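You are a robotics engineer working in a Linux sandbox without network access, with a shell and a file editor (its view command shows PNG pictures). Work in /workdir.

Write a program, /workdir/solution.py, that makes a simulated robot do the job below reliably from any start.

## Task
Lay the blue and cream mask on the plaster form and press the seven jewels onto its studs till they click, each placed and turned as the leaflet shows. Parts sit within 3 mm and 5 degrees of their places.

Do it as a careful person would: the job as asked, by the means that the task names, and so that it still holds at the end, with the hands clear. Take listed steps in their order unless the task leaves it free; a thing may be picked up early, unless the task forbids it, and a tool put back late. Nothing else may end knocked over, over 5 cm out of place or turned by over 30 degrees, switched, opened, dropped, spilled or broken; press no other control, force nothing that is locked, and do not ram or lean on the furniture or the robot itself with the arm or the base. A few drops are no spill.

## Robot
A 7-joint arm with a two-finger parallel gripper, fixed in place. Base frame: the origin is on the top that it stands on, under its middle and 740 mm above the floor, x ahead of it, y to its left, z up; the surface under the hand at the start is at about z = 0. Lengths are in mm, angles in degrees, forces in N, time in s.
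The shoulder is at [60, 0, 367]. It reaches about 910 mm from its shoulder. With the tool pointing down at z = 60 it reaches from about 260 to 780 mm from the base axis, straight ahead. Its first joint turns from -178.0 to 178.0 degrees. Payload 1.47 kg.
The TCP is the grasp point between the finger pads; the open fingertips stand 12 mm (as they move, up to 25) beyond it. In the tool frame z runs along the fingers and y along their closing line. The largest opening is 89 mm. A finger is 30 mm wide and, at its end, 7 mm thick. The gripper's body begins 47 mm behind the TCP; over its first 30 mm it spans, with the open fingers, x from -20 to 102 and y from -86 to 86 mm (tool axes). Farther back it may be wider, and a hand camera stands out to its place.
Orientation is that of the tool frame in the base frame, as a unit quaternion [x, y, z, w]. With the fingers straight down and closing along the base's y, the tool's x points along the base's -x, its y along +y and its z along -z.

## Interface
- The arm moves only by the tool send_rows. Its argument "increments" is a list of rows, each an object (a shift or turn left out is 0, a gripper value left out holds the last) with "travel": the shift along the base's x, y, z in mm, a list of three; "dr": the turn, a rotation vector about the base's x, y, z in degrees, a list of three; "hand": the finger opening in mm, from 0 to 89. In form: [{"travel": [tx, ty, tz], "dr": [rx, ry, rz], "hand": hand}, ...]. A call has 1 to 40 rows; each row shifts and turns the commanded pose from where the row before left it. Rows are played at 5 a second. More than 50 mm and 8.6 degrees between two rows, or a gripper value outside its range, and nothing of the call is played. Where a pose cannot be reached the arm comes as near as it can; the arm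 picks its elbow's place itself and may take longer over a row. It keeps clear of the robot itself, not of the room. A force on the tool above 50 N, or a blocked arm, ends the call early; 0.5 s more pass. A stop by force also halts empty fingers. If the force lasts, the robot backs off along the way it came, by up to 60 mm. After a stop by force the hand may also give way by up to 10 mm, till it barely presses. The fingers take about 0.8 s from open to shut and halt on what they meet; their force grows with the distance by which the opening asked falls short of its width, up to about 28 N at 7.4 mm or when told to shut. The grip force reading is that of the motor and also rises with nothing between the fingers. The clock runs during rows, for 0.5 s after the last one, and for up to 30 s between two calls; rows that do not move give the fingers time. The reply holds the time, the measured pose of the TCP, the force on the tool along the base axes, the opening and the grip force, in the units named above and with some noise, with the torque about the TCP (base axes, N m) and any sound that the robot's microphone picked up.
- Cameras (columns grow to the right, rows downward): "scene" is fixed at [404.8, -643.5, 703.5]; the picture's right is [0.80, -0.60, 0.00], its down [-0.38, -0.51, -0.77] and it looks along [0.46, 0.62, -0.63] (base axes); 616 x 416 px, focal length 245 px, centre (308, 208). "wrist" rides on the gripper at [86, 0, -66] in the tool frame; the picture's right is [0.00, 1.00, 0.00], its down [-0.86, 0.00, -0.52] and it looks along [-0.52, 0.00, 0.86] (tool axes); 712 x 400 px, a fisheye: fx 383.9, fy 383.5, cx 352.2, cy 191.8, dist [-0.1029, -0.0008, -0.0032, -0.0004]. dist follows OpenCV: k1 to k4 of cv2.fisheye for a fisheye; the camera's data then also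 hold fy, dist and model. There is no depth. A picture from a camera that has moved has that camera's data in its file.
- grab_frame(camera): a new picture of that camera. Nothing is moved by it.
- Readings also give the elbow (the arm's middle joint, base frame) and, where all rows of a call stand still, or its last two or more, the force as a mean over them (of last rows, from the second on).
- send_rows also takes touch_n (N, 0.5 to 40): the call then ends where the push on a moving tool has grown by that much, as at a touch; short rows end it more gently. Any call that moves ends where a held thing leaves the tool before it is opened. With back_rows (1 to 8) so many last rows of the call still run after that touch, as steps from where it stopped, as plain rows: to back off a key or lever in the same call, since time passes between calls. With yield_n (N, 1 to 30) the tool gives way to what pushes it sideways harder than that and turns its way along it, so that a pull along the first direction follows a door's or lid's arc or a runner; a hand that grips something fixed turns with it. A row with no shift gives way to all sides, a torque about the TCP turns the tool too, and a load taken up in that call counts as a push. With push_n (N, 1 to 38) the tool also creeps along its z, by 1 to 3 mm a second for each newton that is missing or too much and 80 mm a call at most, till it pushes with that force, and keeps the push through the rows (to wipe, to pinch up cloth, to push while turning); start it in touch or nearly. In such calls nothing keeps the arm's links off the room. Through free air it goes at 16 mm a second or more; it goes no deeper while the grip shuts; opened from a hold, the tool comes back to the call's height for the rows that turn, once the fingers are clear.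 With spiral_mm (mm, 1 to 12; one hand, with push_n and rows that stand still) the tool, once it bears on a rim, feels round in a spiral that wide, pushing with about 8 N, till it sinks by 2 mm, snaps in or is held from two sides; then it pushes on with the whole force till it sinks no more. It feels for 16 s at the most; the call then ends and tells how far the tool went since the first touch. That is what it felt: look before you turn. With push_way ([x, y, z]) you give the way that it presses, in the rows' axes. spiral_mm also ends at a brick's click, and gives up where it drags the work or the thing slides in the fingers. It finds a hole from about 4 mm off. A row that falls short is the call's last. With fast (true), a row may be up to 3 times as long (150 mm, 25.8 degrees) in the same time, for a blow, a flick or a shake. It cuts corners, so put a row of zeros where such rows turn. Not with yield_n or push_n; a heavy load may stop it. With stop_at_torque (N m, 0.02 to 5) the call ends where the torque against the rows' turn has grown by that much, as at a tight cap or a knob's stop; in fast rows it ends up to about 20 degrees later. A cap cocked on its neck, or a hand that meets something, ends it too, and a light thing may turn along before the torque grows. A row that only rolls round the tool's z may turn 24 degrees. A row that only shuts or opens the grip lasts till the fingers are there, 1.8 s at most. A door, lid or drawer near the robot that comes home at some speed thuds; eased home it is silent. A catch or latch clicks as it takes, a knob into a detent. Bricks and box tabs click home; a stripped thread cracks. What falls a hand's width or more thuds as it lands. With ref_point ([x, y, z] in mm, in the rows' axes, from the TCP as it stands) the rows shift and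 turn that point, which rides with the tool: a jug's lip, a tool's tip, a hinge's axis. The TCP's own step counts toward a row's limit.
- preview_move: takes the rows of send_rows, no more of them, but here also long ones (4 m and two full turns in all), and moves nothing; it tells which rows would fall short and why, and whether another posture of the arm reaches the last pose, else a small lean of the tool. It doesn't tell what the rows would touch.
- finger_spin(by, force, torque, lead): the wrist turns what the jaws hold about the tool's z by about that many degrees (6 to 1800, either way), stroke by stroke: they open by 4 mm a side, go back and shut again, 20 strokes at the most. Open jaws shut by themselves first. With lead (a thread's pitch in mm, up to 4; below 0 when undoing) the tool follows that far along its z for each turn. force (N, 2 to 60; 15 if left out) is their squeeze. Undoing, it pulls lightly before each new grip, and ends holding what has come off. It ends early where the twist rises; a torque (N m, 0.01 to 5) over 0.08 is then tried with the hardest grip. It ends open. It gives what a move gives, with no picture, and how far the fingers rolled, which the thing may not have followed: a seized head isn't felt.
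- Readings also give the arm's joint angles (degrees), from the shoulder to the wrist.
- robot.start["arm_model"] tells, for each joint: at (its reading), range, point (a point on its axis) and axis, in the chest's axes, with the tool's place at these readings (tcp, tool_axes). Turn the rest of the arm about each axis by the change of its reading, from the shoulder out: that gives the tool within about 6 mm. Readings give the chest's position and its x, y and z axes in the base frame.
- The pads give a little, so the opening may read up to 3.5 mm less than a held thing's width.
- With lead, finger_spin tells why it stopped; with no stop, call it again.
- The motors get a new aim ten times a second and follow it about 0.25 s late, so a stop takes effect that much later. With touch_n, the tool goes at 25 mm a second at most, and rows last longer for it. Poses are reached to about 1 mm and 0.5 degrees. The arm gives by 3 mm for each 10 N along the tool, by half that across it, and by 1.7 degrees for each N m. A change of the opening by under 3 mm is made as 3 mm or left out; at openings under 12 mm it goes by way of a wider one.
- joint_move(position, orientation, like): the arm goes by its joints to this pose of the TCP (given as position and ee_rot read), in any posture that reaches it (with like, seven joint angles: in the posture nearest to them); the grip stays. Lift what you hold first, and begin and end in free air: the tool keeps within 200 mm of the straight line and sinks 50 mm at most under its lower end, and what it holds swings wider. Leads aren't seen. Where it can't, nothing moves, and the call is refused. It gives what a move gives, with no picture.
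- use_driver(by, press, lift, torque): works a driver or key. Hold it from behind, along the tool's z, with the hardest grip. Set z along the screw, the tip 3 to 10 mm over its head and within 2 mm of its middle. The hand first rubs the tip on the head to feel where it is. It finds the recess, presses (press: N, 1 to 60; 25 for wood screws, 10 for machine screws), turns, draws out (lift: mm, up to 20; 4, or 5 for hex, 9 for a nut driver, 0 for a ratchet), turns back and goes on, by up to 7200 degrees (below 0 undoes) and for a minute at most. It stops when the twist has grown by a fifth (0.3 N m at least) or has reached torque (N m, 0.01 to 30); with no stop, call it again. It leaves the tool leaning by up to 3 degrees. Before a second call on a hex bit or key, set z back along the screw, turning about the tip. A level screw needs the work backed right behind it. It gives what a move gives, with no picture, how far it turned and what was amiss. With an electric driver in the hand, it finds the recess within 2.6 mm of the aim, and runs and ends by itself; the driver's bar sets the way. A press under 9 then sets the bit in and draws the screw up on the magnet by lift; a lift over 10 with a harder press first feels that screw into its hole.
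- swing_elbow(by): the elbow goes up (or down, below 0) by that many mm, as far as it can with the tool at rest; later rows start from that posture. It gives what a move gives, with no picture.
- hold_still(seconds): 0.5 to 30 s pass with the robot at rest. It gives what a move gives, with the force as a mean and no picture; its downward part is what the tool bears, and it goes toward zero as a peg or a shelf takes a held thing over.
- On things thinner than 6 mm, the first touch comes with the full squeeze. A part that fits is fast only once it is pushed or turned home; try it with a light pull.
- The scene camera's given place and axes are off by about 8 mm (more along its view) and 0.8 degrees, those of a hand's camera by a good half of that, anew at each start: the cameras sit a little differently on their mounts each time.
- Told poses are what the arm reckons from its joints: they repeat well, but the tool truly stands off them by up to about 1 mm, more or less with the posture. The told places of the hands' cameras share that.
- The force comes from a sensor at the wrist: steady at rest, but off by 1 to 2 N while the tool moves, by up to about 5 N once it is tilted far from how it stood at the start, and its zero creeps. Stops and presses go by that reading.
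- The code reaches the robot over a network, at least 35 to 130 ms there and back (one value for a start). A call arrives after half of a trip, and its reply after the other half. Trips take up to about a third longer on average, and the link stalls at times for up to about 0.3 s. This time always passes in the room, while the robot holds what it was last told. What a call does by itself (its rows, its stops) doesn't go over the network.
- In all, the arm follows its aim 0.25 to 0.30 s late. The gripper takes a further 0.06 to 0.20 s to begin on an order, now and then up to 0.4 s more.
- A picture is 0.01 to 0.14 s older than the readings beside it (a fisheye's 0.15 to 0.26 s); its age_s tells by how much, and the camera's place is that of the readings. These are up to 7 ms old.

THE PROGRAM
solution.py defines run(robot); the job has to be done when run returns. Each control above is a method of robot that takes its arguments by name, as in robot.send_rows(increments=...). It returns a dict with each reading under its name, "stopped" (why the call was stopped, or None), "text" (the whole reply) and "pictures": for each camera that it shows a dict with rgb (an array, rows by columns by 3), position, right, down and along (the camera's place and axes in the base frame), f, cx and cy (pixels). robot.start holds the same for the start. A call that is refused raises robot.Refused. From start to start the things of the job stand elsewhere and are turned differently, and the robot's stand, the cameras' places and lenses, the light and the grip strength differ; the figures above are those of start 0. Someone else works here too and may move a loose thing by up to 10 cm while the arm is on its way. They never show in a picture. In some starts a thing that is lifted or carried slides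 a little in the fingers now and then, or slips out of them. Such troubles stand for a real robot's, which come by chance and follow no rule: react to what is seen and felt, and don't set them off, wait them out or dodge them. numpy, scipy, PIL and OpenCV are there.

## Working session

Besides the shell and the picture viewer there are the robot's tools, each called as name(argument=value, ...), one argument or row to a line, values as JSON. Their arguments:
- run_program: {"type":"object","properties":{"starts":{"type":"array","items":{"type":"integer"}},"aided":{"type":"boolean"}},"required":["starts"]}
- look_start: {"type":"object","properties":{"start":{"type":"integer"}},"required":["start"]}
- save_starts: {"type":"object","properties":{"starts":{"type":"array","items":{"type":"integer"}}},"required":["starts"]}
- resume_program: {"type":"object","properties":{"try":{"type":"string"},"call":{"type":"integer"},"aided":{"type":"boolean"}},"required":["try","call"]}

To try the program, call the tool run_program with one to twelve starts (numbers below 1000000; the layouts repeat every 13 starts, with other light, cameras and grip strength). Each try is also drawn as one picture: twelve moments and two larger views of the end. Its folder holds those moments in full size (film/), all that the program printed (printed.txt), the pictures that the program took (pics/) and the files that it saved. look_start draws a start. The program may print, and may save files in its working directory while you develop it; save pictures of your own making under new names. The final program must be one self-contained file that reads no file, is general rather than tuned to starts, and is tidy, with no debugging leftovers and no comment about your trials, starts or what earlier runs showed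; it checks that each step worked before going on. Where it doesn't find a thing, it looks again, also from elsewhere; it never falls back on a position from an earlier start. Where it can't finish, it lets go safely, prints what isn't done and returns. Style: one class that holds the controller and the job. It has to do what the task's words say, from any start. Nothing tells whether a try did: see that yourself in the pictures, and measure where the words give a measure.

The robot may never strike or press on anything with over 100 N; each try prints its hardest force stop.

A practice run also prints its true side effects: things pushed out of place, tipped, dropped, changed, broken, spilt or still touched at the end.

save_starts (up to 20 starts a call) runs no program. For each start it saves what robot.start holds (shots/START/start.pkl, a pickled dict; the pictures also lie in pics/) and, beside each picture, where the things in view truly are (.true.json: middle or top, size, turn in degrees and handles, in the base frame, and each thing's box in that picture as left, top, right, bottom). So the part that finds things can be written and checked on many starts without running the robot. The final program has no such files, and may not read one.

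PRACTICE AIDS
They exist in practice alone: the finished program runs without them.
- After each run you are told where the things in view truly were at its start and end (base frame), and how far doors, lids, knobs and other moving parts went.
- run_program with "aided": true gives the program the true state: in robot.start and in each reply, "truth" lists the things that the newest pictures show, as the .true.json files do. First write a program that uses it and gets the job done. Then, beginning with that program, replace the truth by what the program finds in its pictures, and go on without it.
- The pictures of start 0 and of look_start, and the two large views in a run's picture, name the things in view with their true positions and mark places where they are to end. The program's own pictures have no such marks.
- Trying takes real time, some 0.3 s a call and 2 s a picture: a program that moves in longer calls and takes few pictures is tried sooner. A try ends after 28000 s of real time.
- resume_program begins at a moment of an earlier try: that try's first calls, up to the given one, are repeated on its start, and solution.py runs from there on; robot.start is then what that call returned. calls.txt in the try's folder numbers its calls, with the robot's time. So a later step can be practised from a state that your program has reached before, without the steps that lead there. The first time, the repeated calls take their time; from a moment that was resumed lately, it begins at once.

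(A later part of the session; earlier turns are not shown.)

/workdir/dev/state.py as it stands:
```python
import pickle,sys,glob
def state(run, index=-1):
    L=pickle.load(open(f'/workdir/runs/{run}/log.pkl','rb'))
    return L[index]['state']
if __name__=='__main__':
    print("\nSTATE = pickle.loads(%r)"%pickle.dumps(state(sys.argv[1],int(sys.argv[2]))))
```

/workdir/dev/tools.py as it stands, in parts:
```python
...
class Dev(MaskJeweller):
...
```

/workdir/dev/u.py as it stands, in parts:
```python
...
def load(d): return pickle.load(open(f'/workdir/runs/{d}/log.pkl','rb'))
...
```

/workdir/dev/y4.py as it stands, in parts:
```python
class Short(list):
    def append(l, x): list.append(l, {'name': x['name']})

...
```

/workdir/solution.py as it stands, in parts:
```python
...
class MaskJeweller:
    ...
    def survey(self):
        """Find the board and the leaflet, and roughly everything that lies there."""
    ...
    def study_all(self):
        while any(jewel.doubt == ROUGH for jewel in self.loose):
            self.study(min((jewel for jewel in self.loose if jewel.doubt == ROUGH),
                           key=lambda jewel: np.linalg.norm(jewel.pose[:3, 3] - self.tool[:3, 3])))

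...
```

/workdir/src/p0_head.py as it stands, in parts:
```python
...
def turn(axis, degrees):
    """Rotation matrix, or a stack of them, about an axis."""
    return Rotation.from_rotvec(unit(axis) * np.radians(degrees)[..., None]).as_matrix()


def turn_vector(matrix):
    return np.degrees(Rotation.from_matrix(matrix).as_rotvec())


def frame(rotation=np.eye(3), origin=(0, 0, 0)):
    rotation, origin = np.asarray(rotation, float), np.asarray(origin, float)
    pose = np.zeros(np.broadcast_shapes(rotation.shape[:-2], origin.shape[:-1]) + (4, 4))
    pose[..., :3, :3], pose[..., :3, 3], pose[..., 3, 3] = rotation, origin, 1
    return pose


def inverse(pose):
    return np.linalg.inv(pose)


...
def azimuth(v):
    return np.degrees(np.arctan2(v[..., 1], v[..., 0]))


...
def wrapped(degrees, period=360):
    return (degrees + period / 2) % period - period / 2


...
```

run_program(
  starts=[101,102,103,104,105,106,107,108,109,110,111,112],
  aided=true,
)

```text
start 101: the program ran to its end; ended at 338 s after 184 calls; force stops 0; side effects: none; picture: runs/045_start101/film.png
truly, at the start (base frame, mm): plaster face form middle [260.0, 259.0, 37.0], turned 0.0 degrees; blue and cream mask middle [14.0, 276.0, 32.0], turned 6.0 degrees; red teardrop jewel middle [657.0, 280.0, 16.0], turned -75.0 degrees; green pointed jewel middle [223.0, 139.0, 7.0], turned -27.0 degrees; green pointed jewel middle [582.0, 344.0, 16.0], turned -142.0 degrees; purple round jewel middle [392.0, 156.0, 11.0], turned -78.0 degrees; purple round jewel middle [420.0, 411.0, 16.0], turned 167.0 degrees; orange square jewel middle [514.0, 157.0, 11.0], turned -122.0 degrees; orange square jewel middle [406.0, 195.0, 16.0], turned -26.0 degrees
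truly, at the end (base frame, mm): plaster face form middle [260.0, 259.0, 37.0], turned 0.0 degrees; blue and cream mask middle [17.0, 282.0, 37.0], turned 11.0 degrees; red teardrop jewel middle [657.0, 280.0, 16.0], turned -75.0 degrees; green pointed jewel middle [223.0, 139.0, 7.0], turned -27.0 degrees; green pointed jewel middle [582.0, 344.0, 16.0], turned -142.0 degrees; purple round jewel middle [420.0, 411.0, 16.0], turned 167.0 degrees; jewel project board middle [260.0, 295.0, 5.0], turned 0.0 degrees; jewel leaflet middle [224.0, 572.0, 133.0], turned 2.0 degrees
Traceback (most recent call last):
  File "solution.py", line 1959, in _work
    try: MaskJeweller.work(s)
         ~~~~~~~~~~~~~~~~~^^^
  File "solution.py", line 1829, in work
    self.lay_mask()
    ~~~~~~~~~~~~~^^
  File "solution.py", line 1472, in lay_mask
    self.move_mask(attempt // 2)
    ~~~~~~~~~~~~~~^^^^^^^^^^^^^^
  File "solution.py", line 1453, in move_mask
    raise RuntimeError("the mask cannot be reached")
RuntimeError: the mask cannot be reached

Stopped: the mask cannot be reached.
Not done: the mask is not on the form; stud 1 lacks its red jewel; stud 2 lacks its green jewel; stud 3 lacks its green jewel; stud 4 lacks its purple jewel; stud 5 lacks its purple jewel; stud 6 lacks its orange jewel; stud 7 lacks its orange jewel.

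start 102: the program did not end by itself; ended at 657 s after 355 calls; force stops 0; side effects: none; picture: runs/045_start102/film.png
truly, at the start (base frame, mm): plaster face form middle [370.0, 264.0, 37.0], turned 0.0 degrees; blue and cream mask middle [119.0, 356.0, 32.0], turned -14.0 degrees; red teardrop jewel middle [646.0, 410.0, 16.0], turned 11.0 degrees; green pointed jewel middle [753.0, 225.0, 16.0], turned -102.0 degrees; green pointed jewel middle [404.0, 174.0, 16.0], turned 137.0 degrees; purple round jewel middle [346.0, 161.0, 11.0], turned 26.0 degrees; purple round jewel middle [450.0, 412.0, 16.0], turned 76.0 degrees; orange square jewel middle [634.0, 171.0, 16.0], turned -129.0 degrees; orange square jewel middle [601.0, 402.0, 16.0], turned 23.0 degrees; jewel project board middle [371.0, 300.0, 5.0], turned 0.0 degrees
truly, at the end (base frame, mm): plaster face form middle [370.0, 264.0, 37.0], turned 0.0 degrees; blue and cream mask middle [371.0, 266.0, 46.0], turned 0.0 degrees; red teardrop jewel middle [371.0, 292.0, 67.0], turned -1.0 degrees; green pointed jewel middle [410.0, 283.0, 64.0], turned -180.0 degrees; green pointed jewel middle [404.0, 174.0, 16.0], turned 137.0 degrees; purple round jewel middle [346.0, 161.0, 11.0], turned 26.0 degrees; purple round jewel middle [450.0, 412.0, 16.0], turned 76.0 degrees; orange square jewel middle [634.0, 171.0, 16.0], turned -129.0 degrees; orange square jewel middle [601.0, 402.0, 16.0], turned 23.0 degrees; jewel project board middle [371.0, 300.0, 5.0], turned 0.0 degrees; jewel leaflet middle [401.0, 562.0, 133.0], turned -4.0 degrees

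start 103: the program ran to its end; ended at 1148 s after 663 calls; force stops 0; side effects: none; picture: runs/045_start103/film.png
truly, at the start (base frame, mm): plaster face form middle [342.0, 133.0, 35.0], turned -70.0 degrees; blue and cream mask middle [93.0, 257.0, 32.0], turned 7.0 degrees; red teardrop jewel middle [743.0, 286.0, 14.0], turned 64.0 degrees; green pointed jewel middle [182.0, 175.0, 16.0], turned 175.0 degrees; green pointed jewel middle [682.0, 346.0, 16.0], turned -73.0 degrees; purple round jewel middle [638.0, 166.0, 16.0], turned 56.0 degrees; purple round jewel middle [318.0, 327.0, 16.0], turned -171.0 degrees; orange square jewel middle [448.0, 186.0, 16.0], turned 109.0 degrees; orange square jewel middle [512.0, 197.0, 16.0], turned 106.0 degrees; jewel project board middle [339.0, 280.0, 5.0], turned 1.0 degrees
truly, at the end (base frame, mm): plaster face form middle [342.0, 133.0, 35.0], turned -70.0 degrees; blue and cream mask middle [344.0, 133.0, 45.0], turned -70.0 degrees; red teardrop jewel middle [369.0, 140.0, 67.0], turned -70.0 degrees; green pointed jewel middle [348.0, 174.0, 66.0], turned -71.0 degrees; green pointed jewel middle [374.0, 101.0, 61.0], turned -71.0 degrees; purple round jewel middle [332.0, 210.0, 56.0], turned 150.0 degrees; purple round jewel middle [384.0, 65.0, 45.0], turned -106.0 degrees; orange square jewel middle [332.0, 70.0, 55.0], turned 110.0 degrees; orange square jewel middle [295.0, 172.0, 63.0], turned 111.0 degrees; jewel project board middle [339.0, 280.0, 5.0], turned 1.0 degrees; jewel leaflet middle [288.0, 564.0, 133.0], turned 4.0 degrees
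Done: the mask is on the form with all seven jewels.

start 104: the program ran to its end; ended at 1176 s after 694 calls; force stops 0; side effects: none; picture: runs/045_start104/film.png
truly, at the start (base frame, mm): plaster face form middle [249.0, 519.0, 37.0], turned -42.0 degrees; blue and cream mask middle [334.0, 765.0, 32.0], turned 98.0 degrees; red teardrop jewel middle [449.0, 264.0, 7.0], turned -135.0 degrees; green pointed jewel middle [267.0, 299.0, 16.0], turned -166.0 degrees; green pointed jewel middle [231.0, 206.0, 16.0], turned -24.0 degrees; purple round jewel middle [307.0, 315.0, 16.0], turned 1.0 degrees; purple round jewel middle [405.0, 496.0, 16.0], turned -14.0 degrees; orange square jewel middle [167.0, 315.0, 16.0], turned -175.0 degrees; orange square jewel middle [322.0, 149.0, 16.0], turned 106.0 degrees
truly, at the end (base frame, mm): plaster face form middle [248.0, 520.0, 37.0], turned -41.0 degrees; blue and cream mask middle [250.0, 521.0, 46.0], turned -42.0 degrees; red teardrop jewel middle [267.0, 541.0, 67.0], turned -41.0 degrees; green pointed jewel middle [291.0, 509.0, 64.0], turned -42.0 degrees; green pointed jewel middle [232.0, 561.0, 64.0], turned 138.0 degrees; purple round jewel middle [317.0, 481.0, 52.0], turned 93.0 degrees; purple round jewel middle [202.0, 584.0, 51.0], turned 70.0 degrees; orange square jewel middle [188.0, 533.0, 61.0], turned 139.0 degrees; orange square jewel middle [269.0, 462.0, 61.0], turned 139.0 degrees; jewel project board middle [295.0, 540.0, 5.0], turned -90.0 degrees; jewel leaflet middle [571.0, 543.0, 133.0], turned -94.0 degrees
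Done: the mask is on the form with all seven jewels.

start 105: the program ran to its end; ended at 1157 s after 667 calls; force stops 0; side effects: none; picture: runs/045_start105/film.png
truly, at the start (base frame, mm): plaster face form middle [425.0, 155.0, 36.0], turned -79.0 degrees; blue and cream mask middle [145.0, 315.0, 32.0], turned -174.0 degrees; red teardrop jewel middle [710.0, 171.0, 16.0], turned 150.0 degrees; green pointed jewel middle [635.0, 229.0, 16.0], turned -34.0 degrees; green pointed jewel middle [722.0, 403.0, 16.0], turned -168.0 degrees; purple round jewel middle [653.0, 406.0, 16.0], turned 177.0 degrees; purple round jewel middle [426.0, 292.0, 16.0], turned -39.0 degrees; orange square jewel middle [712.0, 251.0, 16.0], turned -78.0 degrees; orange square jewel middle [517.0, 268.0, 16.0], turned 127.0 degrees; jewel project board middle [380.0, 289.0, 5.0], turned 2.0 degrees; jewel leaflet middle [333.0, 569.0, 133.0], turned -1.0 degrees
truly, at the end (base frame, mm): plaster face form middle [426.0, 155.0, 36.0], turned -79.0 degrees; blue and cream mask middle [428.0, 154.0, 46.0], turned -79.0 degrees; red teardrop jewel middle [454.0, 157.0, 67.0], turned -80.0 degrees; green pointed jewel middle [453.0, 118.0, 61.0], turned 101.0 degrees; green pointed jewel middle [438.0, 194.0, 68.0], turned -79.0 degrees; purple round jewel middle [457.0, 81.0, 44.0], turned -113.0 degrees; purple round jewel middle [428.0, 232.0, 58.0], turned 18.0 degrees; orange square jewel middle [406.0, 94.0, 55.0], turned -80.0 degrees; orange square jewel middle [386.0, 200.0, 65.0], turned -76.0 degrees; jewel project board middle [380.0, 289.0, 5.0], turned 2.0 degrees; jewel leaflet middle [333.0, 569.0, 133.0], turned -1.0 degrees
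Done: the mask is on the form with all seven jewels.

start 106: the program ran to its end; ended at 1689 s after 947 calls; force stops 0; side effects: none; picture: runs/045_start106/film.png
truly, at the start (base frame, mm): plaster face form middle [418.0, 174.0, 37.0], turned -147.0 degrees; blue and cream mask middle [120.0, 260.0, 32.0], turned 8.0 degrees; red teardrop jewel middle [653.0, 366.0, 16.0], turned -45.0 degrees; green pointed jewel middle [773.0, 270.0, 13.0], turned 18.0 degrees; green pointed jewel middle [568.0, 217.0, 16.0], turned -37.0 degrees; purple round jewel middle [697.0, 190.0, 16.0], turned -170.0 degrees; purple round jewel middle [582.0, 352.0, 16.0], turned -124.0 degrees; orange square jewel middle [731.0, 326.0, 16.0], turned 174.0 degrees; orange square jewel middle [633.0, 458.0, 8.0], turned 99.0 degrees
truly, at the end (base frame, mm): plaster face form middle [419.0, 174.0, 37.0], turned -147.0 degrees; blue and cream mask middle [420.0, 173.0, 46.0], turned -147.0 degrees; red teardrop jewel middle [434.0, 150.0, 67.0], turned -148.0 degrees; green pointed jewel middle [462.0, 179.0, 64.0], turned 33.0 degrees; green pointed jewel middle [397.0, 136.0, 64.0], turned 33.0 degrees; purple round jewel middle [363.0, 118.0, 51.0], turned -152.0 degrees; purple round jewel middle [493.0, 202.0, 51.0], turned -120.0 degrees; orange square jewel middle [357.0, 170.0, 61.0], turned 123.0 degrees; orange square jewel middle [448.0, 229.0, 61.0], turned 122.0 degrees; jewel project board middle [366.0, 288.0, 5.0], turned 2.0 degrees; jewel leaflet middle [454.0, 575.0, 133.0], turned 2.0 degrees
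Done: the mask is on the form with all seven jewels.

start 107: the program ran to its end; ended at 1213 s after 709 calls; force stops 0; side effects: none; picture: runs/045_start107/film.png
truly, at the start (base frame, mm): plaster face form middle [596.0, -157.0, 37.0], turned -85.0 degrees; blue and cream mask middle [820.0, -333.0, 32.0], turned -23.0 degrees; red teardrop jewel middle [287.0, -305.0, 16.0], turned 122.0 degrees; green pointed jewel middle [497.0, -242.0, 16.0], turned 6.0 degrees; green pointed jewel middle [359.0, -243.0, 16.0], turned 61.0 degrees; purple round jewel middle [467.0, -172.0, 16.0], turned -20.0 degrees; purple round jewel middle [370.0, -381.0, 16.0], turned -9.0 degrees; orange square jewel middle [208.0, -303.0, 16.0], turned -112.0 degrees; orange square jewel middle [260.0, -381.0, 16.0], turned -56.0 degrees; jewel project board middle [576.0, -284.0, 5.0], turned -177.0 degrees
truly, at the end (base frame, mm): plaster face form middle [596.0, -157.0, 37.0], turned -85.0 degrees; blue and cream mask middle [598.0, -157.0, 47.0], turned -85.0 degrees; red teardrop jewel middle [625.0, -155.0, 67.0], turned -87.0 degrees; green pointed jewel middle [613.0, -116.0, 64.0], turned -85.0 degrees; green pointed jewel middle [620.0, -194.0, 65.0], turned 95.0 degrees; purple round jewel middle [620.0, -232.0, 52.0], turned -74.0 degrees; purple round jewel middle [607.0, -79.0, 51.0], turned -43.0 degrees; orange square jewel middle [571.0, -213.0, 61.0], turned -85.0 degrees; orange square jewel middle [523.0, 25.0, 8.0], turned -107.0 degrees; jewel leaflet middle [538.0, -566.0, 133.0], turned -178.0 degrees
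Traceback (most recent call last):
  File "solution.py", line 1959, in _work
    try: MaskJeweller.work(s)
         ~~~~~~~~~~~~~~~~~^^^
  File "solution.py", line 1835, in work
    self.set_jewel(kind, boss)
    ~~~~~~~~~~~~~~^^^^^^^^^^^^
  File "solution.py", line 1810, in set_jewel
    jewel = self.find_jewel(kind)
  File "solution.py", line 1302, in find_jewel
    raise RuntimeError(f"no {kind} jewel was found")
RuntimeError: no orange jewel was found

Stopped: no orange jewel was found.
Not done: stud 7 lacks its orange jewel.

start 108: the program ran to its end; ended at 1760 s after 1002 calls; force stops 0; side effects: none; picture: runs/045_start108/film.png
truly, at the start (base frame, mm): plaster face form middle [310.0, 259.0, 37.0], turned 0.0 degrees; blue and cream mask middle [81.0, 368.0, 32.0], turned -176.0 degrees; red teardrop jewel middle [603.0, 357.0, 16.0], turned 110.0 degrees; green pointed jewel middle [447.0, 269.0, 16.0], turned -94.0 degrees; green pointed jewel middle [414.0, 177.0, 16.0], turned 2.0 degrees; purple round jewel middle [265.0, 134.0, 7.0], turned -59.0 degrees; purple round jewel middle [503.0, 400.0, 16.0], turned -127.0 degrees; orange square jewel middle [678.0, 303.0, 16.0], turned -128.0 degrees; orange square jewel middle [511.0, 204.0, 16.0], turned 104.0 degrees; jewel project board middle [310.0, 295.0, 5.0], turned 0.0 degrees
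truly, at the end (base frame, mm): plaster face form middle [310.0, 259.0, 37.0], turned 0.0 degrees; blue and cream mask middle [310.0, 261.0, 46.0], turned 0.0 degrees; red teardrop jewel middle [310.0, 287.0, 67.0], turned 0.0 degrees; green pointed jewel middle [271.0, 279.0, 64.0], turned 180.0 degrees; green pointed jewel middle [349.0, 279.0, 64.0], turned 0.0 degrees; purple round jewel middle [233.0, 276.0, 51.0], turned -35.0 degrees; purple round jewel middle [387.0, 276.0, 52.0], turned -171.0 degrees; orange square jewel middle [256.0, 229.0, 61.0], turned -90.0 degrees; orange square jewel middle [364.0, 229.0, 61.0], turned 179.0 degrees; jewel project board middle [310.0, 295.0, 5.0], turned 0.0 degrees; jewel leaflet middle [216.0, 575.0, 133.0], turned 3.0 degrees
Done: the mask is on the form with all seven jewels.

start 109: the program ran to its end; ended at 1252 s after 753 calls; force stops 0; side effects: none; picture: runs/045_start109/film.png
truly, at the start (base frame, mm): plaster face form middle [302.0, 231.0, 37.0], turned -77.0 degrees; blue and cream mask middle [14.0, 276.0, 32.0], turned 6.0 degrees; red teardrop jewel middle [666.0, 295.0, 13.0], turned 111.0 degrees; green pointed jewel middle [187.0, 185.0, 16.0], turned 144.0 degrees; green pointed jewel middle [435.0, 159.0, 13.0], turned 59.0 degrees; purple round jewel middle [554.0, 258.0, 16.0], turned -50.0 degrees; purple round jewel middle [402.0, 288.0, 16.0], turned 36.0 degrees; orange square jewel middle [506.0, 350.0, 16.0], turned -145.0 degrees; orange square jewel middle [589.0, 361.0, 16.0], turned -106.0 degrees; jewel project board middle [260.0, 295.0, 5.0], turned 0.0 degrees; jewel leaflet middle [269.0, 581.0, 133.0], turned 0.0 degrees
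truly, at the end (base frame, mm): plaster face form middle [302.0, 230.0, 37.0], turned -77.0 degrees; blue and cream mask middle [304.0, 230.0, 46.0], turned -77.0 degrees; red teardrop jewel middle [329.0, 236.0, 67.0], turned -77.0 degrees; green pointed jewel middle [330.0, 197.0, 64.0], turned -78.0 degrees; green pointed jewel middle [312.0, 273.0, 64.0], turned -77.0 degrees; purple round jewel middle [336.0, 159.0, 51.0], turned 21.0 degrees; purple round jewel middle [301.0, 309.0, 51.0], turned 98.0 degrees; orange square jewel middle [285.0, 171.0, 61.0], turned -165.0 degrees; orange square jewel middle [260.0, 276.0, 61.0], turned -166.0 degrees; jewel project board middle [260.0, 295.0, 5.0], turned 0.0 degrees; jewel leaflet middle [269.0, 581.0, 133.0], turned 0.0 degrees
Done: the mask is on the form with all seven jewels.

start 110: the program ran to its end; ended at 1073 s after 602 calls; force stops 0; side effects: none; picture: runs/045_start110/film.png
truly, at the start (base frame, mm): plaster face form middle [228.0, -336.0, 37.0], turned -46.0 degrees; blue and cream mask middle [256.0, -74.0, 32.0], turned -82.0 degrees; red teardrop jewel middle [192.0, -626.0, 16.0], turned 51.0 degrees; green pointed jewel middle [336.0, -637.0, 16.0], turned -77.0 degrees; green pointed jewel middle [238.0, -692.0, 16.0], turned -104.0 degrees; purple round jewel middle [191.0, -711.0, 16.0], turned 52.0 degrees; purple round jewel middle [363.0, -391.0, 16.0], turned 72.0 degrees; orange square jewel middle [394.0, -630.0, 16.0], turned -48.0 degrees; orange square jewel middle [293.0, -609.0, 16.0], turned -33.0 degrees; jewel project board middle [285.0, -319.0, 5.0], turned -88.0 degrees; jewel leaflet middle [578.0, -424.0, 133.0], turned -88.0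 degrees
truly, at the end (base frame, mm): plaster face form middle [229.0, -336.0, 37.0], turned -46.0 degrees; blue and cream mask middle [230.0, -335.0, 46.0], turned -46.0 degrees; red teardrop jewel middle [249.0, -317.0, 67.0], turned -46.0 degrees; green pointed jewel middle [270.0, -351.0, 64.0], turned -47.0 degrees; green pointed jewel middle [217.0, -294.0, 64.0], turned -46.0 degrees; purple round jewel middle [188.0, -269.0, 51.0], turned 81.0 degrees; purple round jewel middle [294.0, -380.0, 52.0], turned 84.0 degrees; orange square jewel middle [244.0, -396.0, 61.0], turned -137.0 degrees; orange square jewel middle [170.0, -318.0, 61.0], turned -136.0 degrees; jewel project board middle [285.0, -319.0, 5.0], turned -88.0 degrees; jewel leaflet middle [578.0, -424.0, 133.0], turned -88.0 degrees
Done: the mask is on the form with all seven jewels.

start 111: the program ran to its end; ended at 1082 s after 636 calls; force stops 0; side effects: none; picture: runs/045_start111/film.png
truly, at the start (base frame, mm): plaster face form middle [566.0, 194.0, 37.0], turned -135.0 degrees; blue and cream mask middle [788.0, 313.0, 32.0], turned -122.0 degrees; red teardrop jewel middle [391.0, -142.0, 16.0], turned -121.0 degrees; green pointed jewel middle [492.0, 240.0, 16.0], turned -128.0 degrees; green pointed jewel middle [415.0, -105.0, 16.0], turned -2.0 degrees; purple round jewel middle [370.0, 10.0, 16.0], turned -98.0 degrees; purple round jewel middle [618.0, 57.0, 16.0], turned 42.0 degrees; orange square jewel middle [433.0, -39.0, 16.0], turned 167.0 degrees; orange square jewel middle [378.0, 166.0, 7.0], turned -24.0 degrees
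truly, at the end (base frame, mm): plaster face form middle [567.0, 195.0, 37.0], turned -135.0 degrees; blue and cream mask middle [568.0, 193.0, 47.0], turned -135.0 degrees; red teardrop jewel middle [587.0, 175.0, 67.0], turned -134.0 degrees; green pointed jewel middle [553.0, 153.0, 65.0], turned 45.0 degrees; green pointed jewel middle [609.0, 208.0, 64.0], turned 44.0 degrees; purple round jewel middle [633.0, 237.0, 51.0], turned -56.0 degrees; purple round jewel middle [524.0, 128.0, 52.0], turned 73.0 degrees; orange square jewel middle [584.0, 254.0, 61.0], turned 134.0 degrees; orange square jewel middle [507.0, 178.0, 61.0], turned -45.0 degrees; jewel project board middle [592.0, 169.0, 5.0], turned -135.0 degrees; jewel leaflet middle [725.0, -73.0, 133.0], turned -140.0 degrees
Done: the mask is on the form with all seven jewels.

start 112: the program ran to its end; ended at 2386 s after 1377 calls; force stops 0; side effects: none; picture: runs/045_start112/film.png
truly, at the start (base frame, mm): plaster face form middle [429.0, -44.0, 37.0], turned 121.0 degrees; blue and cream mask middle [267.0, 103.0, 32.0], turned -37.0 degrees; red teardrop jewel middle [713.0, -304.0, 16.0], turned -141.0 degrees; green pointed jewel middle [593.0, -401.0, 8.0], turned 109.0 degrees; green pointed jewel middle [759.0, -125.0, 8.0], turned -64.0 degrees; purple round jewel middle [402.0, -187.0, 11.0], turned 8.0 degrees; purple round jewel middle [565.0, -141.0, 16.0], turned 22.0 degrees; orange square jewel middle [635.0, -231.0, 16.0], turned -97.0 degrees; orange square jewel middle [518.0, -329.0, 8.0], turned 18.0 degrees; jewel project board middle [460.0, -51.0, 5.0], turned -43.0 degrees; jewel leaflet middle [705.0, 96.0, 133.0], turned -43.0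 degrees
truly, at the end (base frame, mm): plaster face form middle [430.0, -41.0, 37.0], turned 121.0 degrees; blue and cream mask middle [428.0, -42.0, 47.0], turned 120.0 degrees; red teardrop jewel middle [406.0, -56.0, 68.0], turned 120.0 degrees; green pointed jewel middle [393.0, -18.0, 65.0], turned 120.0 degrees; green pointed jewel middle [432.0, -85.0, 65.0], turned 121.0 degrees; purple round jewel middle [454.0, -116.0, 51.0], turned -93.0 degrees; purple round jewel middle [376.0, 17.0, 52.0], turned -24.0 degrees; orange square jewel middle [483.0, -73.0, 60.0], turned -60.0 degrees; orange square jewel middle [429.0, 20.0, 61.0], turned 119.0 degrees; jewel project board middle [460.0, -51.0, 5.0], turned -43.0 degrees; jewel leaflet middle [705.0, 96.0, 133.0], turned -43.0 degrees
Done: the mask is on the form with all seven jewels.
```

```bash
cd /workdir && dev/tr.sh 045 | cut -c1-520; ls runs/045_start102; cat runs/045_start102/printed.txt | tail; tail -5 runs/045_start102/calls.txt | cut -c1-300
```

```text
== runs/045_start101

  [10|3] travel FAILED [-19.5 275.  370.8] yaw 106.1 tilt 151.3 None
 
  [119|33] take False want 4.0 got 0.0
 tow 
  [145|37] take False want 4.0 got 0.0
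 tow 
  [171|41] take False want 4.0 got 0.0
 tow tow 
  FAILED Traceback (most recent call last):

  END [25|8] find_form [259.4 259.   11.6] yaw -0.0 tilt 0.2{plaste [260 259  37] y0 t0}
== runs/045_start102
carry | s-2.6 m3.5/3 m0.0/0 C38 put0 | s-2.1 m0.6/0 C38 
  [310|59] plan_righting NONE
 
  [319|62] plan_righting NONE
 
  [328|65] plan_righting NONE
 
  [337|68] plan_righting NONE
 
  [346|71] plan_righting NONE
 
  [355|74] plan_righting NONE

  END {-1 t0 z60} {0 t0 z58} least share 0.73
== runs/045_start103
carry put21 | s-2.1 m0.5/0 C28 | s-2.0 m0.1/0 C28 put0 | s-2.2 m-1.5/-1 C28 | s-1.8 m0.0/0 C19 | s2.3 m0.0/0 C28 | s-0.9C m0.3/0 slide1.6 
  [578|101] play stopped: stopped in row 7: touch
 put0 | s-2.2 m1.2/1 C19
  END {0 t4 z59} {-1 t4 z53} {-1 t4 z58} {0 t4 z37} {0 t4 z48} {0 t4 z47} {1 t4 z55} least share 0.55
== runs/045_start104
carry 
  [131|37] play stopped: stopped in row 21: the arm was blocked (hand on something outside); the commanded pose is now the measured 
 
  [131|37] travel FAILED [495.4 248.8  48.4] yaw 166.0 tilt 121.4 stopped in row 21: the arm was blocked (hand on something outside)
 
  [131|37] take_jewel FAILED (0.96, [0.4, 1.7])
 put82 slide1.7 put0 | s-1.3 m0.7/1 C28 | s-1.7 m0.0/0 C19 | s-1.4 m-0.0/0 C28 | s-1.3 m-0.0/0 C28 slide1.3 put0 | s-1.0 m0.0/0 C19 | s-1.3 m0.2/0 C28 | s-1.0 m-0.7/0 C28
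  END {1 t0 z60} {0 t0 z58} {0 t0 z58} {0 t0 z45} {0 t0 z45} {1 t0 z54} {1 t0 z54} least share 0.58
== runs/045_start105
carry | s-1.0 m-0.7/-1 C28 | s-1.1 m0.5/1 C28 search | s-0.4 m-3.4/-3 m0.3/0 C28 | s-0.7 m0.0/0 C19 | s6.2 m0.0/0 C19 | s-0.1 m0.0/0 C19 | s3.3 
  [575|96] check_fit NONE
 search | s3.2 m0.1/0 C19
  END {-1 t5 z59} {0 t5 z53} {0 t5 z59} {0 t5 z36} {0 t5 z50} {-1 t5 z47} {3 t5 z57} least share 0.51
== runs/045_start106
[123]slip carry 
  [135|39] measure_mask NONE 0.11
 
  [135|39] measure_mask NONE 0.11
 
  [135|39] measure_mask NONE 0.11
 
  [135|39] measure_mask NONE 0.11
 search 
  [159|45] measure_mask NONE 0.10
 
  [159|45] measure_mask NONE 0.14
 
  [159|45] measure_mask NONE 0.11
 
  [159|45] measure_mask NONE 0.09
 search 
  [194|56] measure_mask NONE 0.11
 
  [194|56] measure_mask NONE 0.08
 
  [194|56] measure_mask NONE 0.12
 
  [194|56] measure_mask NONE 0.10
 search 
  [238|69] measure_mask NONE 0.08
 
  [238|69] measure_mask NONE 0.16
 
  [238|69] measure_mask NONE 0.17
 
  [238|69] measure_mask NONE 0.09
 search 
  [282|83] measure_mask NONE 0.10
 carry 
  [318|89] take_jewel FAILED (-0.99, [0.0, 0.0])
 put74 search | s-1.9 m-0.2/-1 C38 | s-1.0 m0.8/0 C28 put8 | s-1.7 m-1.3/0 C19 | s-1.8 m0.0/0 C28 | s-1.7 m0.0/0 C28 put0 | s-1.2 m0.1/0 C19 put74 slide6.4 put0 | s-1.7 m0.6/0 C19
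  END {-1 t0 z60} {0 t0 z58} {0 t0 z58} {0 t0 z45} {0 t0 z45} {0 t0 z54} {-1 t0 z54} least share 0.56
== runs/045_start107
carry | s-1.6 m-3.2/-4 m-3.3/-4 m-1.4/-1 C28 | s-1.4 m0.8/0 C28 
  [309|56] take False want 17.0 got 0.0
 
  [309|56] take_jewel FAILED (0.85, [0.4, 0.0])
 search | s-1.3 m-3.3/-3 m-1.3/-1 C38 | s-0.7 m0.0/0 C28 | s5.6 m0.0/0 C28 | s-0.7 m-0.7/1 C28 | s3.9 
  [626|100] check_fit NONE
 search search search 
  FAILED Traceback (most recent call last):

  END {-2 t0 z60} {0 t0 z58} {0 t0 z58} {0 t0 z45} {0 t0 z45} {0 t0 z54} least share -0.38
== runs/045_start108
carry | s-2.1 m-0.4/? C28 | s-2.5 m7.7/? m-0.6/? C19 | s-2.0 m-0.5/? C28 | s-2.3 m0.0/? C28 
  [420|72] play stopped: stopped in row 3: the arm was blocked (arm near the robot's body); the commanded pose is now the measured o
 put74 
  [423|72] play stopped: stopped in row 1: the arm was blocked (arm near the robot's body); the commanded pose is now the measured o
 put82 put82 put74 put74 slide1.3 put0 slide1.3 put0 slide1.6 put0 slide1.3 put0 slide1.9 put1 | s-1.8 m0.0/0 C28 | s-1.7 m-0.2/0 C28 | s-2.1 m-0.1/0 C28
  END {0 t0 z60} {0 t0 z58} {0 t0 z58} {0 t0 z45} {0 t0 z45} {-1 t0 z54} {0 t0 z54} least share 0.56
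== runs/045_start109

  [2|1] travel FAILED [-35.5 268.7 371.3] yaw 109.6 tilt 152.0 None
 
  [96|32] measure_mask NONE 0.05
 search 
  [129|39] play stopped: stopped in row 10: touch
 tow tow tow carry put12 | s-1.7 m0.1/1 C19 put0 | s-2.1 m0.0/0 C28 put1 | s-2.3 m-0.1/0 C19 | s-1.9 m-0.0/0 C28 | s-2.2 m0.0/0 C28 | s-1.5 m1.6/2 C10 | s-1.9 m1.2/2 C19
  END {0 t0 z60} {-1 t0 z58} {0 t0 z58} {0 t0 z45} {0 t0 z45} {2 t0 z54} {1 t0 z54} least share 0.55
== runs/045_start110
carry | s-0.2 m1.2/1 C19 | s-1.0 m-1.1/-1 C19 | s-1.4 m0.5/0 C28 | s-1.1 m-0.0/0 C19 | s-1.1 m0.0/0 C28 slide1.6 put0 | s-1.0 m-0.6/-1 C28 | s-0.8 m0.1/0 C10
  END {0 t0 z60} {-1 t0 z58} {0 t0 z58} {0 t0 z45} {0 t0 z45} {-1 t0 z54} {0 t0 z54} least share 0.58
== runs/045_start111
carry | s-2.0 m0.9/1 C28 put0 | s-2.4 m-0.2/0 C19 | s-1.7 m-0.9/-1 C19 | s-1.7 m0.0/0 C28 | s-1.7 m-0.0/0 C28 slide3.1 put0 | s-1.6 m-0.6/0 C19 | s-1.3 m-0.8/0 C28
  END {1 t0 z61} {0 t0 z58} {-1 t0 z58} {0 t0 z45} {0 t0 z45} {0 t0 z54} {-1 t0 z54} least share 0.55
== runs/045_start112
carry | s-3.6 put0 | s-6.4 put1 slide1.4 put0 | s-6.4 put0 slide1.4 put0 | s-6.0 put1 | s-6.4 put0 | s-3.0 m0.5/0 C19 put33 | s-3.5 put0 | s-3.3 m0.1/0 C28 put81 put74 put74 put74 | s-3.1 m3.3/3 m0.1/0 C28 | s-3.2 m0.0/0 C19 
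  [1025|176] play stopped: stopped in row 6: touch
 
  [1026|176] take False want 19.0 got 0.0
 
  [1026|176] take_jewel FAILED (0.76, [0.2, 0.9])
 
  [1042|180] play stopped: stopped in row 6: touch
 
  [1043|180] take False want 18.8 got 0.0
 
  [1043|180] take_jewel FAILED (0.78, [0.2, 0.9])
 
  [1057|184] play stopped: stopped in row 6: touch
 
  [1058|184] take False want 19.0 got 0.0
 
  [1058|184] take_jewel FAILED (0.76, [0.3, 1.1])
 put0 | s-3.0 m0.0/0 C28 put74 put74 | s-2.7 m-1.5/-2 C19 search | s-2.3 m0.6/1 C19
  END {0 t0 z61} {0 t0 z58} {1 t0 z58} {0 t0 z45} {0 t0 z45} {-1 t0 z54} {0 t0 z54} least share 0.42
calls.txt
film
film.png
pics
printed.txt
solution.py
trace.txt
351 652.3 s hold_still
352 652.3 s grab_frame
353 655.8 s send_rows
354 656.9 s hold_still
355 656.9 s grab_frame
```

```bash
cd /workdir && tail -22 runs/045_start101/trace.txt | cut -c1-200; echo; tail -12 runs/045_start102/trace.txt | cut -c1-200; echo; grep -n "identify\|HEARD\|look_round\|left the" runs/045_start107/trace.txt | cut -c1-200
```

```text
[145|37] tow_mask True [ 17.2 283.7  10.1] yaw 6.1 tilt 0.3
[156|40] find_mask [ 18.3 284.6  10.5] yaw 6.2 tilt 0.2{blue a [ 18 284  32] y6 t0} 0.88
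[161|41] measure_mask moved [-0.4  0.8  0. ] [-0.  -0.1  0. ] 0.95
[171|41] take False want 4.0 got 0.0
[171|41] tow_mask True [ 18.3 284.6  10.5] yaw 6.2 tilt 0.2
[183|44] find_mask [ 15.4 294.   18.3] yaw 11.3 tilt 31.9{blue a [ 17 282  37] y11 t32} 0.80
[183|44] follow_form rel seat [-249.2   31.5  -12.6] [32.   2.4 11.6]
[183|44] tow_mask False [ 15.4 294.   18.3] yaw 11.3 tilt 31.9
FAILED Traceback (most recent call last):
  File "solution.py", line 1959, in _work
    try: MaskJeweller.work(s)
         ~~~~~~~~~~~~~~~~~^^^
  File "solution.py", line 1829, in work
    self.lay_mask()
    ~~~~~~~~~~~~~^^
  File "solution.py", line 1472, in lay_mask
    self.move_mask(attempt // 2)
    ~~~~~~~~~~~~~~^^^^^^^^^^^^^^
  File "solution.py", line 1453, in move_mask
    raise RuntimeError("the mask cannot be reached")
RuntimeError: the mask cannot be reached


[310|59] inspect {-1 t0 z60} {0 t0 z58} least share 0.73
[310|59] plan_righting NONE
[319|62] identify green [404.6 172.4   3.9] yaw 134.4 tilt 13.6 share 0.81 views 3{green  [404 174  16] y137 t0}
[319|62] plan_righting NONE
[328|65] identify green [405.5 171.9   4.1] yaw 139.3 tilt 15.0 share 0.75 views 3{green  [404 174  16] y137 t0}
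[328|65] plan_righting NONE
[337|68] identify green [404.6 172.4   3.7] yaw 134.3 tilt 12.6 share 0.82 views 3{green  [404 174  16] y137 t0}
[337|68] plan_righting NONE
[346|71] identify green [402.9 172.5   3.3] yaw 145.8 tilt 15.8 share 0.73 views 3{green  [404 174  16] y137 t0}
[346|71] plan_righting NONE
[355|74] identify green [404.7 172.4   3.9] yaw 133.0 tilt 13.7 share 0.82 views 3{green  [404 174  16] y137 t0}
[355|74] plan_righting NONE

4:[34|11] identify purple [ 466.5 -171.7    8.8] yaw -0.5 tilt 1.0 share 0.72 views 3{purple [ 467 -172   16] y-20 t0}
5:[43|14] identify green [ 497.  -240.8    8.3] yaw 5.9 tilt 0.6 share 0.82 views 3{green  [ 497 -242   16] y6 t0}
6:[52|17] identify green [ 359.2 -241.8    8.4] yaw 63.4 tilt 0.3 share 0.78 views 3{green  [ 359 -243   16] y61 t0}
7:[61|20] identify red [ 290.2 -303.2    8.6] yaw 122.6 tilt 0.9 share 0.78 views 3{red te [ 287 -305   16] y122 t0}
8:[70|23] identify orange [ 208.3 -301.7    8.2] yaw 68.1 tilt 0.1 share 0.81 views 3{orange [ 208 -303   16] y-112 t0}
9:[79|26] identify orange [ 259.9 -381.     8.4] yaw 33.3 tilt 0.8 share 0.81 views 3{orange [ 260 -381   16] y-56 t0}
11:[90|29] identify purple [ 370.2 -379.5    9. ] yaw -0.3 tilt 1.1 share 0.73 views 3{purple [ 370 -381   16] y-9 t0}
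50:[321|60] look_round (0, 3)
52:[332|63] identify green [ 477.2 -326.4    8.4] yaw -3.1 tilt 1.1 share 0.87 views 3{green  [ 477 -327   16] y-2 t0}
110:[649|107] look_round (0, 3)
112:[676|115] look_round (1, 8)
114:[708|125] look_round (2, 10)
```

```bash
cd /workdir && free -m; dmesg 2>/dev/null | tail -5; cat /sys/fs/cgroup/memory.events /sys/fs/cgroup/memory.peak /sys/fs/cgroup/memory.max 2>/dev/null; grep -n "identify\|find_form" runs/045_start102/trace.txt | cut -c1-170 | head -12; df -h /workdir | tail -1; ls runs/045_start102/pics | tail -8
```

```text
               total        used        free      shared  buff/cache   available
Mem:            3984         289        3776          13          85        3695
Swap:              0           0           0
4:[28|8] find_form [370.1 261.8  10.1] yaw 0.8 tilt 0.4{plaste [370 264  37] y0 t0}
5:[37|11] identify purple [344.7 163.1   3.6] yaw 28.6 tilt 27.2 share 0.69 views 3{purple [346 161  11] y26 t37}
6:[46|14] identify green [405.6 171.5   3.9] yaw 139.8 tilt 14.4 share 0.73 views 3{green  [404 174  16] y137 t0}
8:[57|17] identify orange [634.6 169.5   2.8] yaw 54.6 tilt 14.4 share 0.74 views 3{orange [634 171  16] y-129 t0}
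9:[66|20] identify green [752.4 223.5   7.7] yaw 78.7 tilt 0.0 share 0.71 views 3{green  [753 225  16] y-102 t0}
10:[75|23] identify red [647.6 405.3   7.4] yaw 10.5 tilt 0.2 share 0.64 views 3{red te [646 410  16] y11 t0}
11:[84|26] identify orange [601.6 400.6   7.8] yaw 20.3 tilt 0.1 share 0.71 views 3{orange [601 402  16] y23 t0}
12:[93|29] identify purple [449.  410.9   7.8] yaw -0.5 tilt 0.1 share 0.58 views 3{purple [450 412  16] y76 t0}
37:[250|51] identify green [566.4 246.    7.8] yaw 27.4 tilt 0.1 share 0.62 views 3{green  [567 247  16] y-155 t0}
50:[319|62] identify green [404.6 172.4   3.9] yaw 134.4 tilt 13.6 share 0.81 views 3{green  [404 174  16] y137 t0}
52:[328|65] identify green [405.5 171.9   4.1] yaw 139.3 tilt 15.0 share 0.75 views 3{green  [404 174  16] y137 t0}
54:[337|68] identify green [404.6 172.4   3.7] yaw 134.3 tilt 12.6 share 0.82 views 3{green  [404 174  16] y137 t0}
/dev/vda        252G  8.0G   74G  10% /
390_wrist.json
390_wrist.png
394_wrist.json
394_wrist.png
397_wrist.json
397_wrist.png
400_wrist.json
400_wrist.png
```

View /workdir/runs/045_start102/film.png

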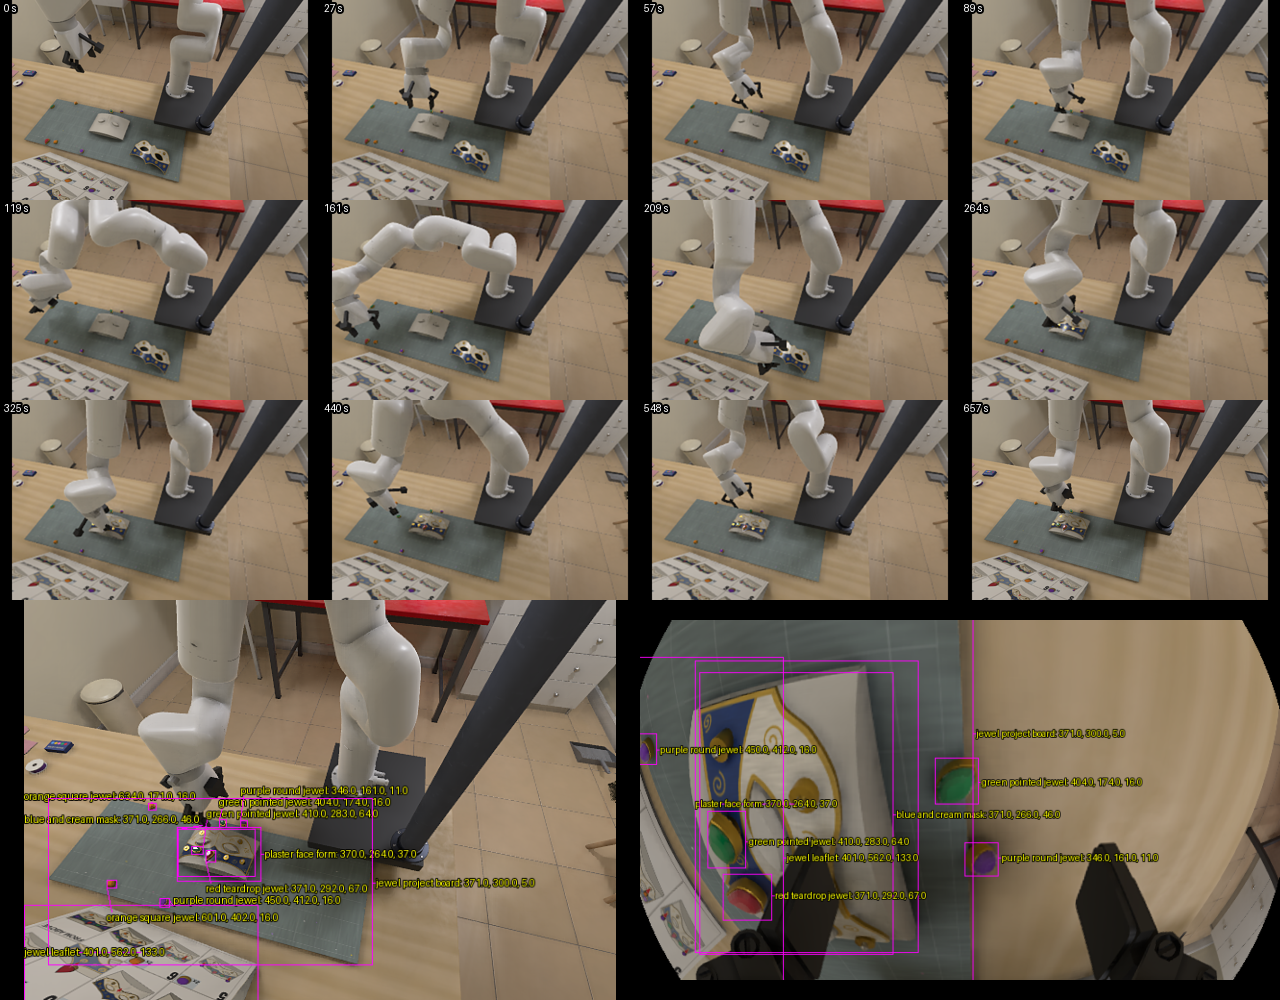

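```bash
cd /workdir && ls runs/045_start102/pics | head -30 | tr '\n' ' '; cat > /tmp/a1.py <<'EOF'
from dev.off import *
import resource
for n in range(101,113):
    if n==102: continue
    L=load(f'045_start{n}')
    tb=[t for l in L for t in l['truth'] if 'board' in t['name']][0]
    T=frame(turn(Z,tb['yaw']),[*tb['centre'][:2],0])
    out=[]
    for i in (4,8,9,20,30,len(L)-1):
        b=L[i]['state']['board']; d=inverse(T)@b
        out.append('%s %.1f'%(d[:2,3].round(1),wrapped(azimuth(d[:3,0]),180)))
    m=L[-1]['state']['mount']
    print(n,' | '.join(out),'mount',m[:3,3].round(1),turn_vector(m[:3,:3]).round(2))
EOF
dev/py /tmp/a1.py
```

```text
000_scene.json 000_scene.png 000_wrist.json 000_wrist.png 006_wrist.json 006_wrist.png 009_wrist.json 009_wrist.png 016_wrist.json 016_wrist.png 020_wrist.json 020_wrist.png 024_wrist.json 024_wrist.png 030_wrist.json 030_wrist.png 035_wrist.json 035_wrist.png 039_wrist.json 039_wrist.png 043_wrist.json 043_wrist.png 047_wrist.json 047_wrist.png 051_wrist.json 051_wrist.png 055_wrist.json 055_wrist.png 059_wrist.json 059_wrist.png 101 [-2.8  1.5] -0.1 | [-4.7 -0. ] 0.3 | [-4.7 -0. ] 0.3 | [-4.3 -0. ] 0.3 | [-4.6 -0. ] 0.3 | [-4.6 -0. ] 0.3 mount [ 3.2 -1.  13.2] [-0.03 -0.31 -0.03]
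103 [13.1  3.8] -0.5 | [6.9 3. ] -0.7 | [6.9 3. ] -0.7 | [-2.7  2.1] 0.5 | [-1.7  2. ] 0.5 | [-2.8  1.4] 0.6 mount [-5.8  0.6  4. ] [-0.73  0.19 -0.92]
104 [5.5 5.4] -0.3 | [-2.  -0.1] -0.0 | [-2.  -0.1] -0.0 | [-2.  -0.3] -0.0 | [-1.3 -0.7] -0.1 | [-2.  -0.3] -0.0 mount [-9.3 -2.5  4.7] [-0.16  0.1  -0.45]
105 [-11.9  -2.6] 0.7 | [-3.7 -0.9] 0.4 | [-3.7 -0.9] 0.4 | [-3.7 -0.9] 0.4 | [ 0.1 -0.8] 0.4 | [ 0.1 -0.8] 0.4 mount [ 4.5 -2.3 -8.4] [ 0.08  0.44 -0.65]
106 [-5.9  4.2] -0.0 | [-10.8   1.4] 1.0 | [-10.8   1.4] 1.0 | [-2.5 -0.2] 0.3 | [-2.5 -0.2] 0.3 | [-5.2 -1.3] 0.1 mount [ 4.9 -4.8 -1.7] [-0.26  0.21  0.42]
107 [-3.8 -3.3] 0.1 | [1.7 1.3] -0.1 | [1.7 1.3] -0.1 | [1.9 1.3] -0.1 | [1.9 1.3] -0.1 | [1.9 1.3] -0.1 mount [-0.9 -3.2  0.1] [-0.54  0.82 -0.34]
108 [-1.1  5.5] 0.8 | [-4.8  0.1] 0.4 | [-4.8  0.1] 0.4 | [-4.7  0.1] 0.4 | [-4.7  0.1] 0.4 | [-4.8 -0.1] 0.4 mount [ 1.9  2.4 -6.7] [-0.43  0.13  0.31]
109 [1.5 2.3] 0.3 | [-2.5 -3.8] 0.8 | [-2.5 -3.8] 0.8 | [-1.2 -4. ] 0.8 | [-2.6 -3.8] 0.8 | [-1.5 -1.6] 0.2 mount [-1.   5.6 -0.4] [-0.05  0.43 -0.55]
110 [6.5 5.2] 0.2 | [-0.6  0.9] 0.5 | [-0.6  0.9] 0.5 | [-0.6  0.9] 0.5 | [-1.3  2.4] 0.2 | [-0.9  0.7] 0.5 mount [-2.6  2.  -8.1] [-0.81 -0.17  0.23]
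111 [-2.8  5.1] 0.2 | [-1.6 -0.4] 0.1 | [-1.6 -0.4] 0.1 | [-1.5 -0.7] -0.1 | [-1.5 -0.7] -0.1 | [-1.5 -0.5] 0.0 mount [-3.1 -0.2 -8.8] [-0.23  0.03  0.13]
112 [1.8 9.3] -0.1 | [1.1 1.5] 0.2 | [1.1 1.5] 0.2 | [-4.2  2. ] -0.2 | [-3.9  1.3] 0.2 | [-4.3  1.1] 0.1 mount [ 0.6  2.6 -2.1] [-0.93  0.01  0.4 ]
```

```bash
cd /workdir && cat dev/mkr.sh; sed -n '/^def run/,$p' dev/full.py; cat > dev/s1.py <<'EOF'


def _short(s):
    s.survey(); s.study_all()
Dev.work = _short
EOF
cat src/p*.py dev/tools.py dev/full.py dev/s1.py > solution.py
```

```text
#!/bin/bash
# usage: mkr.sh script run logindex  (script runs after dev/full.py's tracing, with the controller's state of that picture)
cd /workdir
cat src/p*.py dev/tools.py dev/full.py > solution.py
python3 dev/state.py $2 $3 >> solution.py
cat >> solution.py <<'F'

def begin(robot):
    s = Dev(robot); s.calls = 0; s.click_force = None; s.robot = Counted(robot, s)
    for k, v in STATE.items(): setattr(s, k, v)
    return s
F
cat dev/$1.py >> solution.py
python3 -c "import ast;ast.parse(open('solution.py').read())"
def run(robot):
    s = Dev(robot); s.calls = 0; s.click_force = None; s.robot = Counted(robot, s)
    try:
        s.run()
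    finally:
        s.save()
```

run_program(
  starts=[102],
  aided=true,
)

```text
start 102: the program ran to its end; ended at 199 s after 94 calls; force stops 0; side effects: none; picture: runs/046_start102/film.png
truly, at the start (base frame, mm): plaster face form middle [370.0, 264.0, 37.0], turned 0.0 degrees; blue and cream mask middle [119.0, 356.0, 32.0], turned -14.0 degrees; red teardrop jewel middle [646.0, 410.0, 16.0], turned 11.0 degrees; green pointed jewel middle [753.0, 225.0, 16.0], turned -102.0 degrees; green pointed jewel middle [404.0, 174.0, 16.0], turned 137.0 degrees; purple round jewel middle [346.0, 161.0, 11.0], turned 26.0 degrees; purple round jewel middle [450.0, 412.0, 16.0], turned 76.0 degrees; orange square jewel middle [634.0, 171.0, 16.0], turned -129.0 degrees; orange square jewel middle [601.0, 402.0, 16.0], turned 23.0 degrees; jewel project board middle [371.0, 300.0, 5.0], turned 0.0 degrees
truly, at the end (base frame, mm): plaster face form middle [370.0, 264.0, 37.0], turned 0.0 degrees; blue and cream mask middle [119.0, 356.0, 32.0], turned -14.0 degrees; red teardrop jewel middle [646.0, 410.0, 16.0], turned 11.0 degrees; green pointed jewel middle [753.0, 225.0, 16.0], turned -102.0 degrees; green pointed jewel middle [404.0, 174.0, 16.0], turned 137.0 degrees; purple round jewel middle [346.0, 161.0, 11.0], turned 26.0 degrees; purple round jewel middle [450.0, 412.0, 16.0], turned 76.0 degrees; orange square jewel middle [634.0, 171.0, 16.0], turned -129.0 degrees; orange square jewel middle [601.0, 402.0, 16.0], turned 23.0 degrees; jewel leaflet middle [401.0, 562.0, 133.0], turned -4.0 degrees; jewel project board middle [371.0, 300.0, 5.0], turned 0.0 degrees
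Not done: the mask is not on the form; stud 1 lacks its red jewel; stud 2 lacks its green jewel; stud 3 lacks its green jewel; stud 4 lacks its purple jewel; stud 5 lacks its purple jewel; stud 6 lacks its orange jewel; stud 7 lacks its orange jewel.
```

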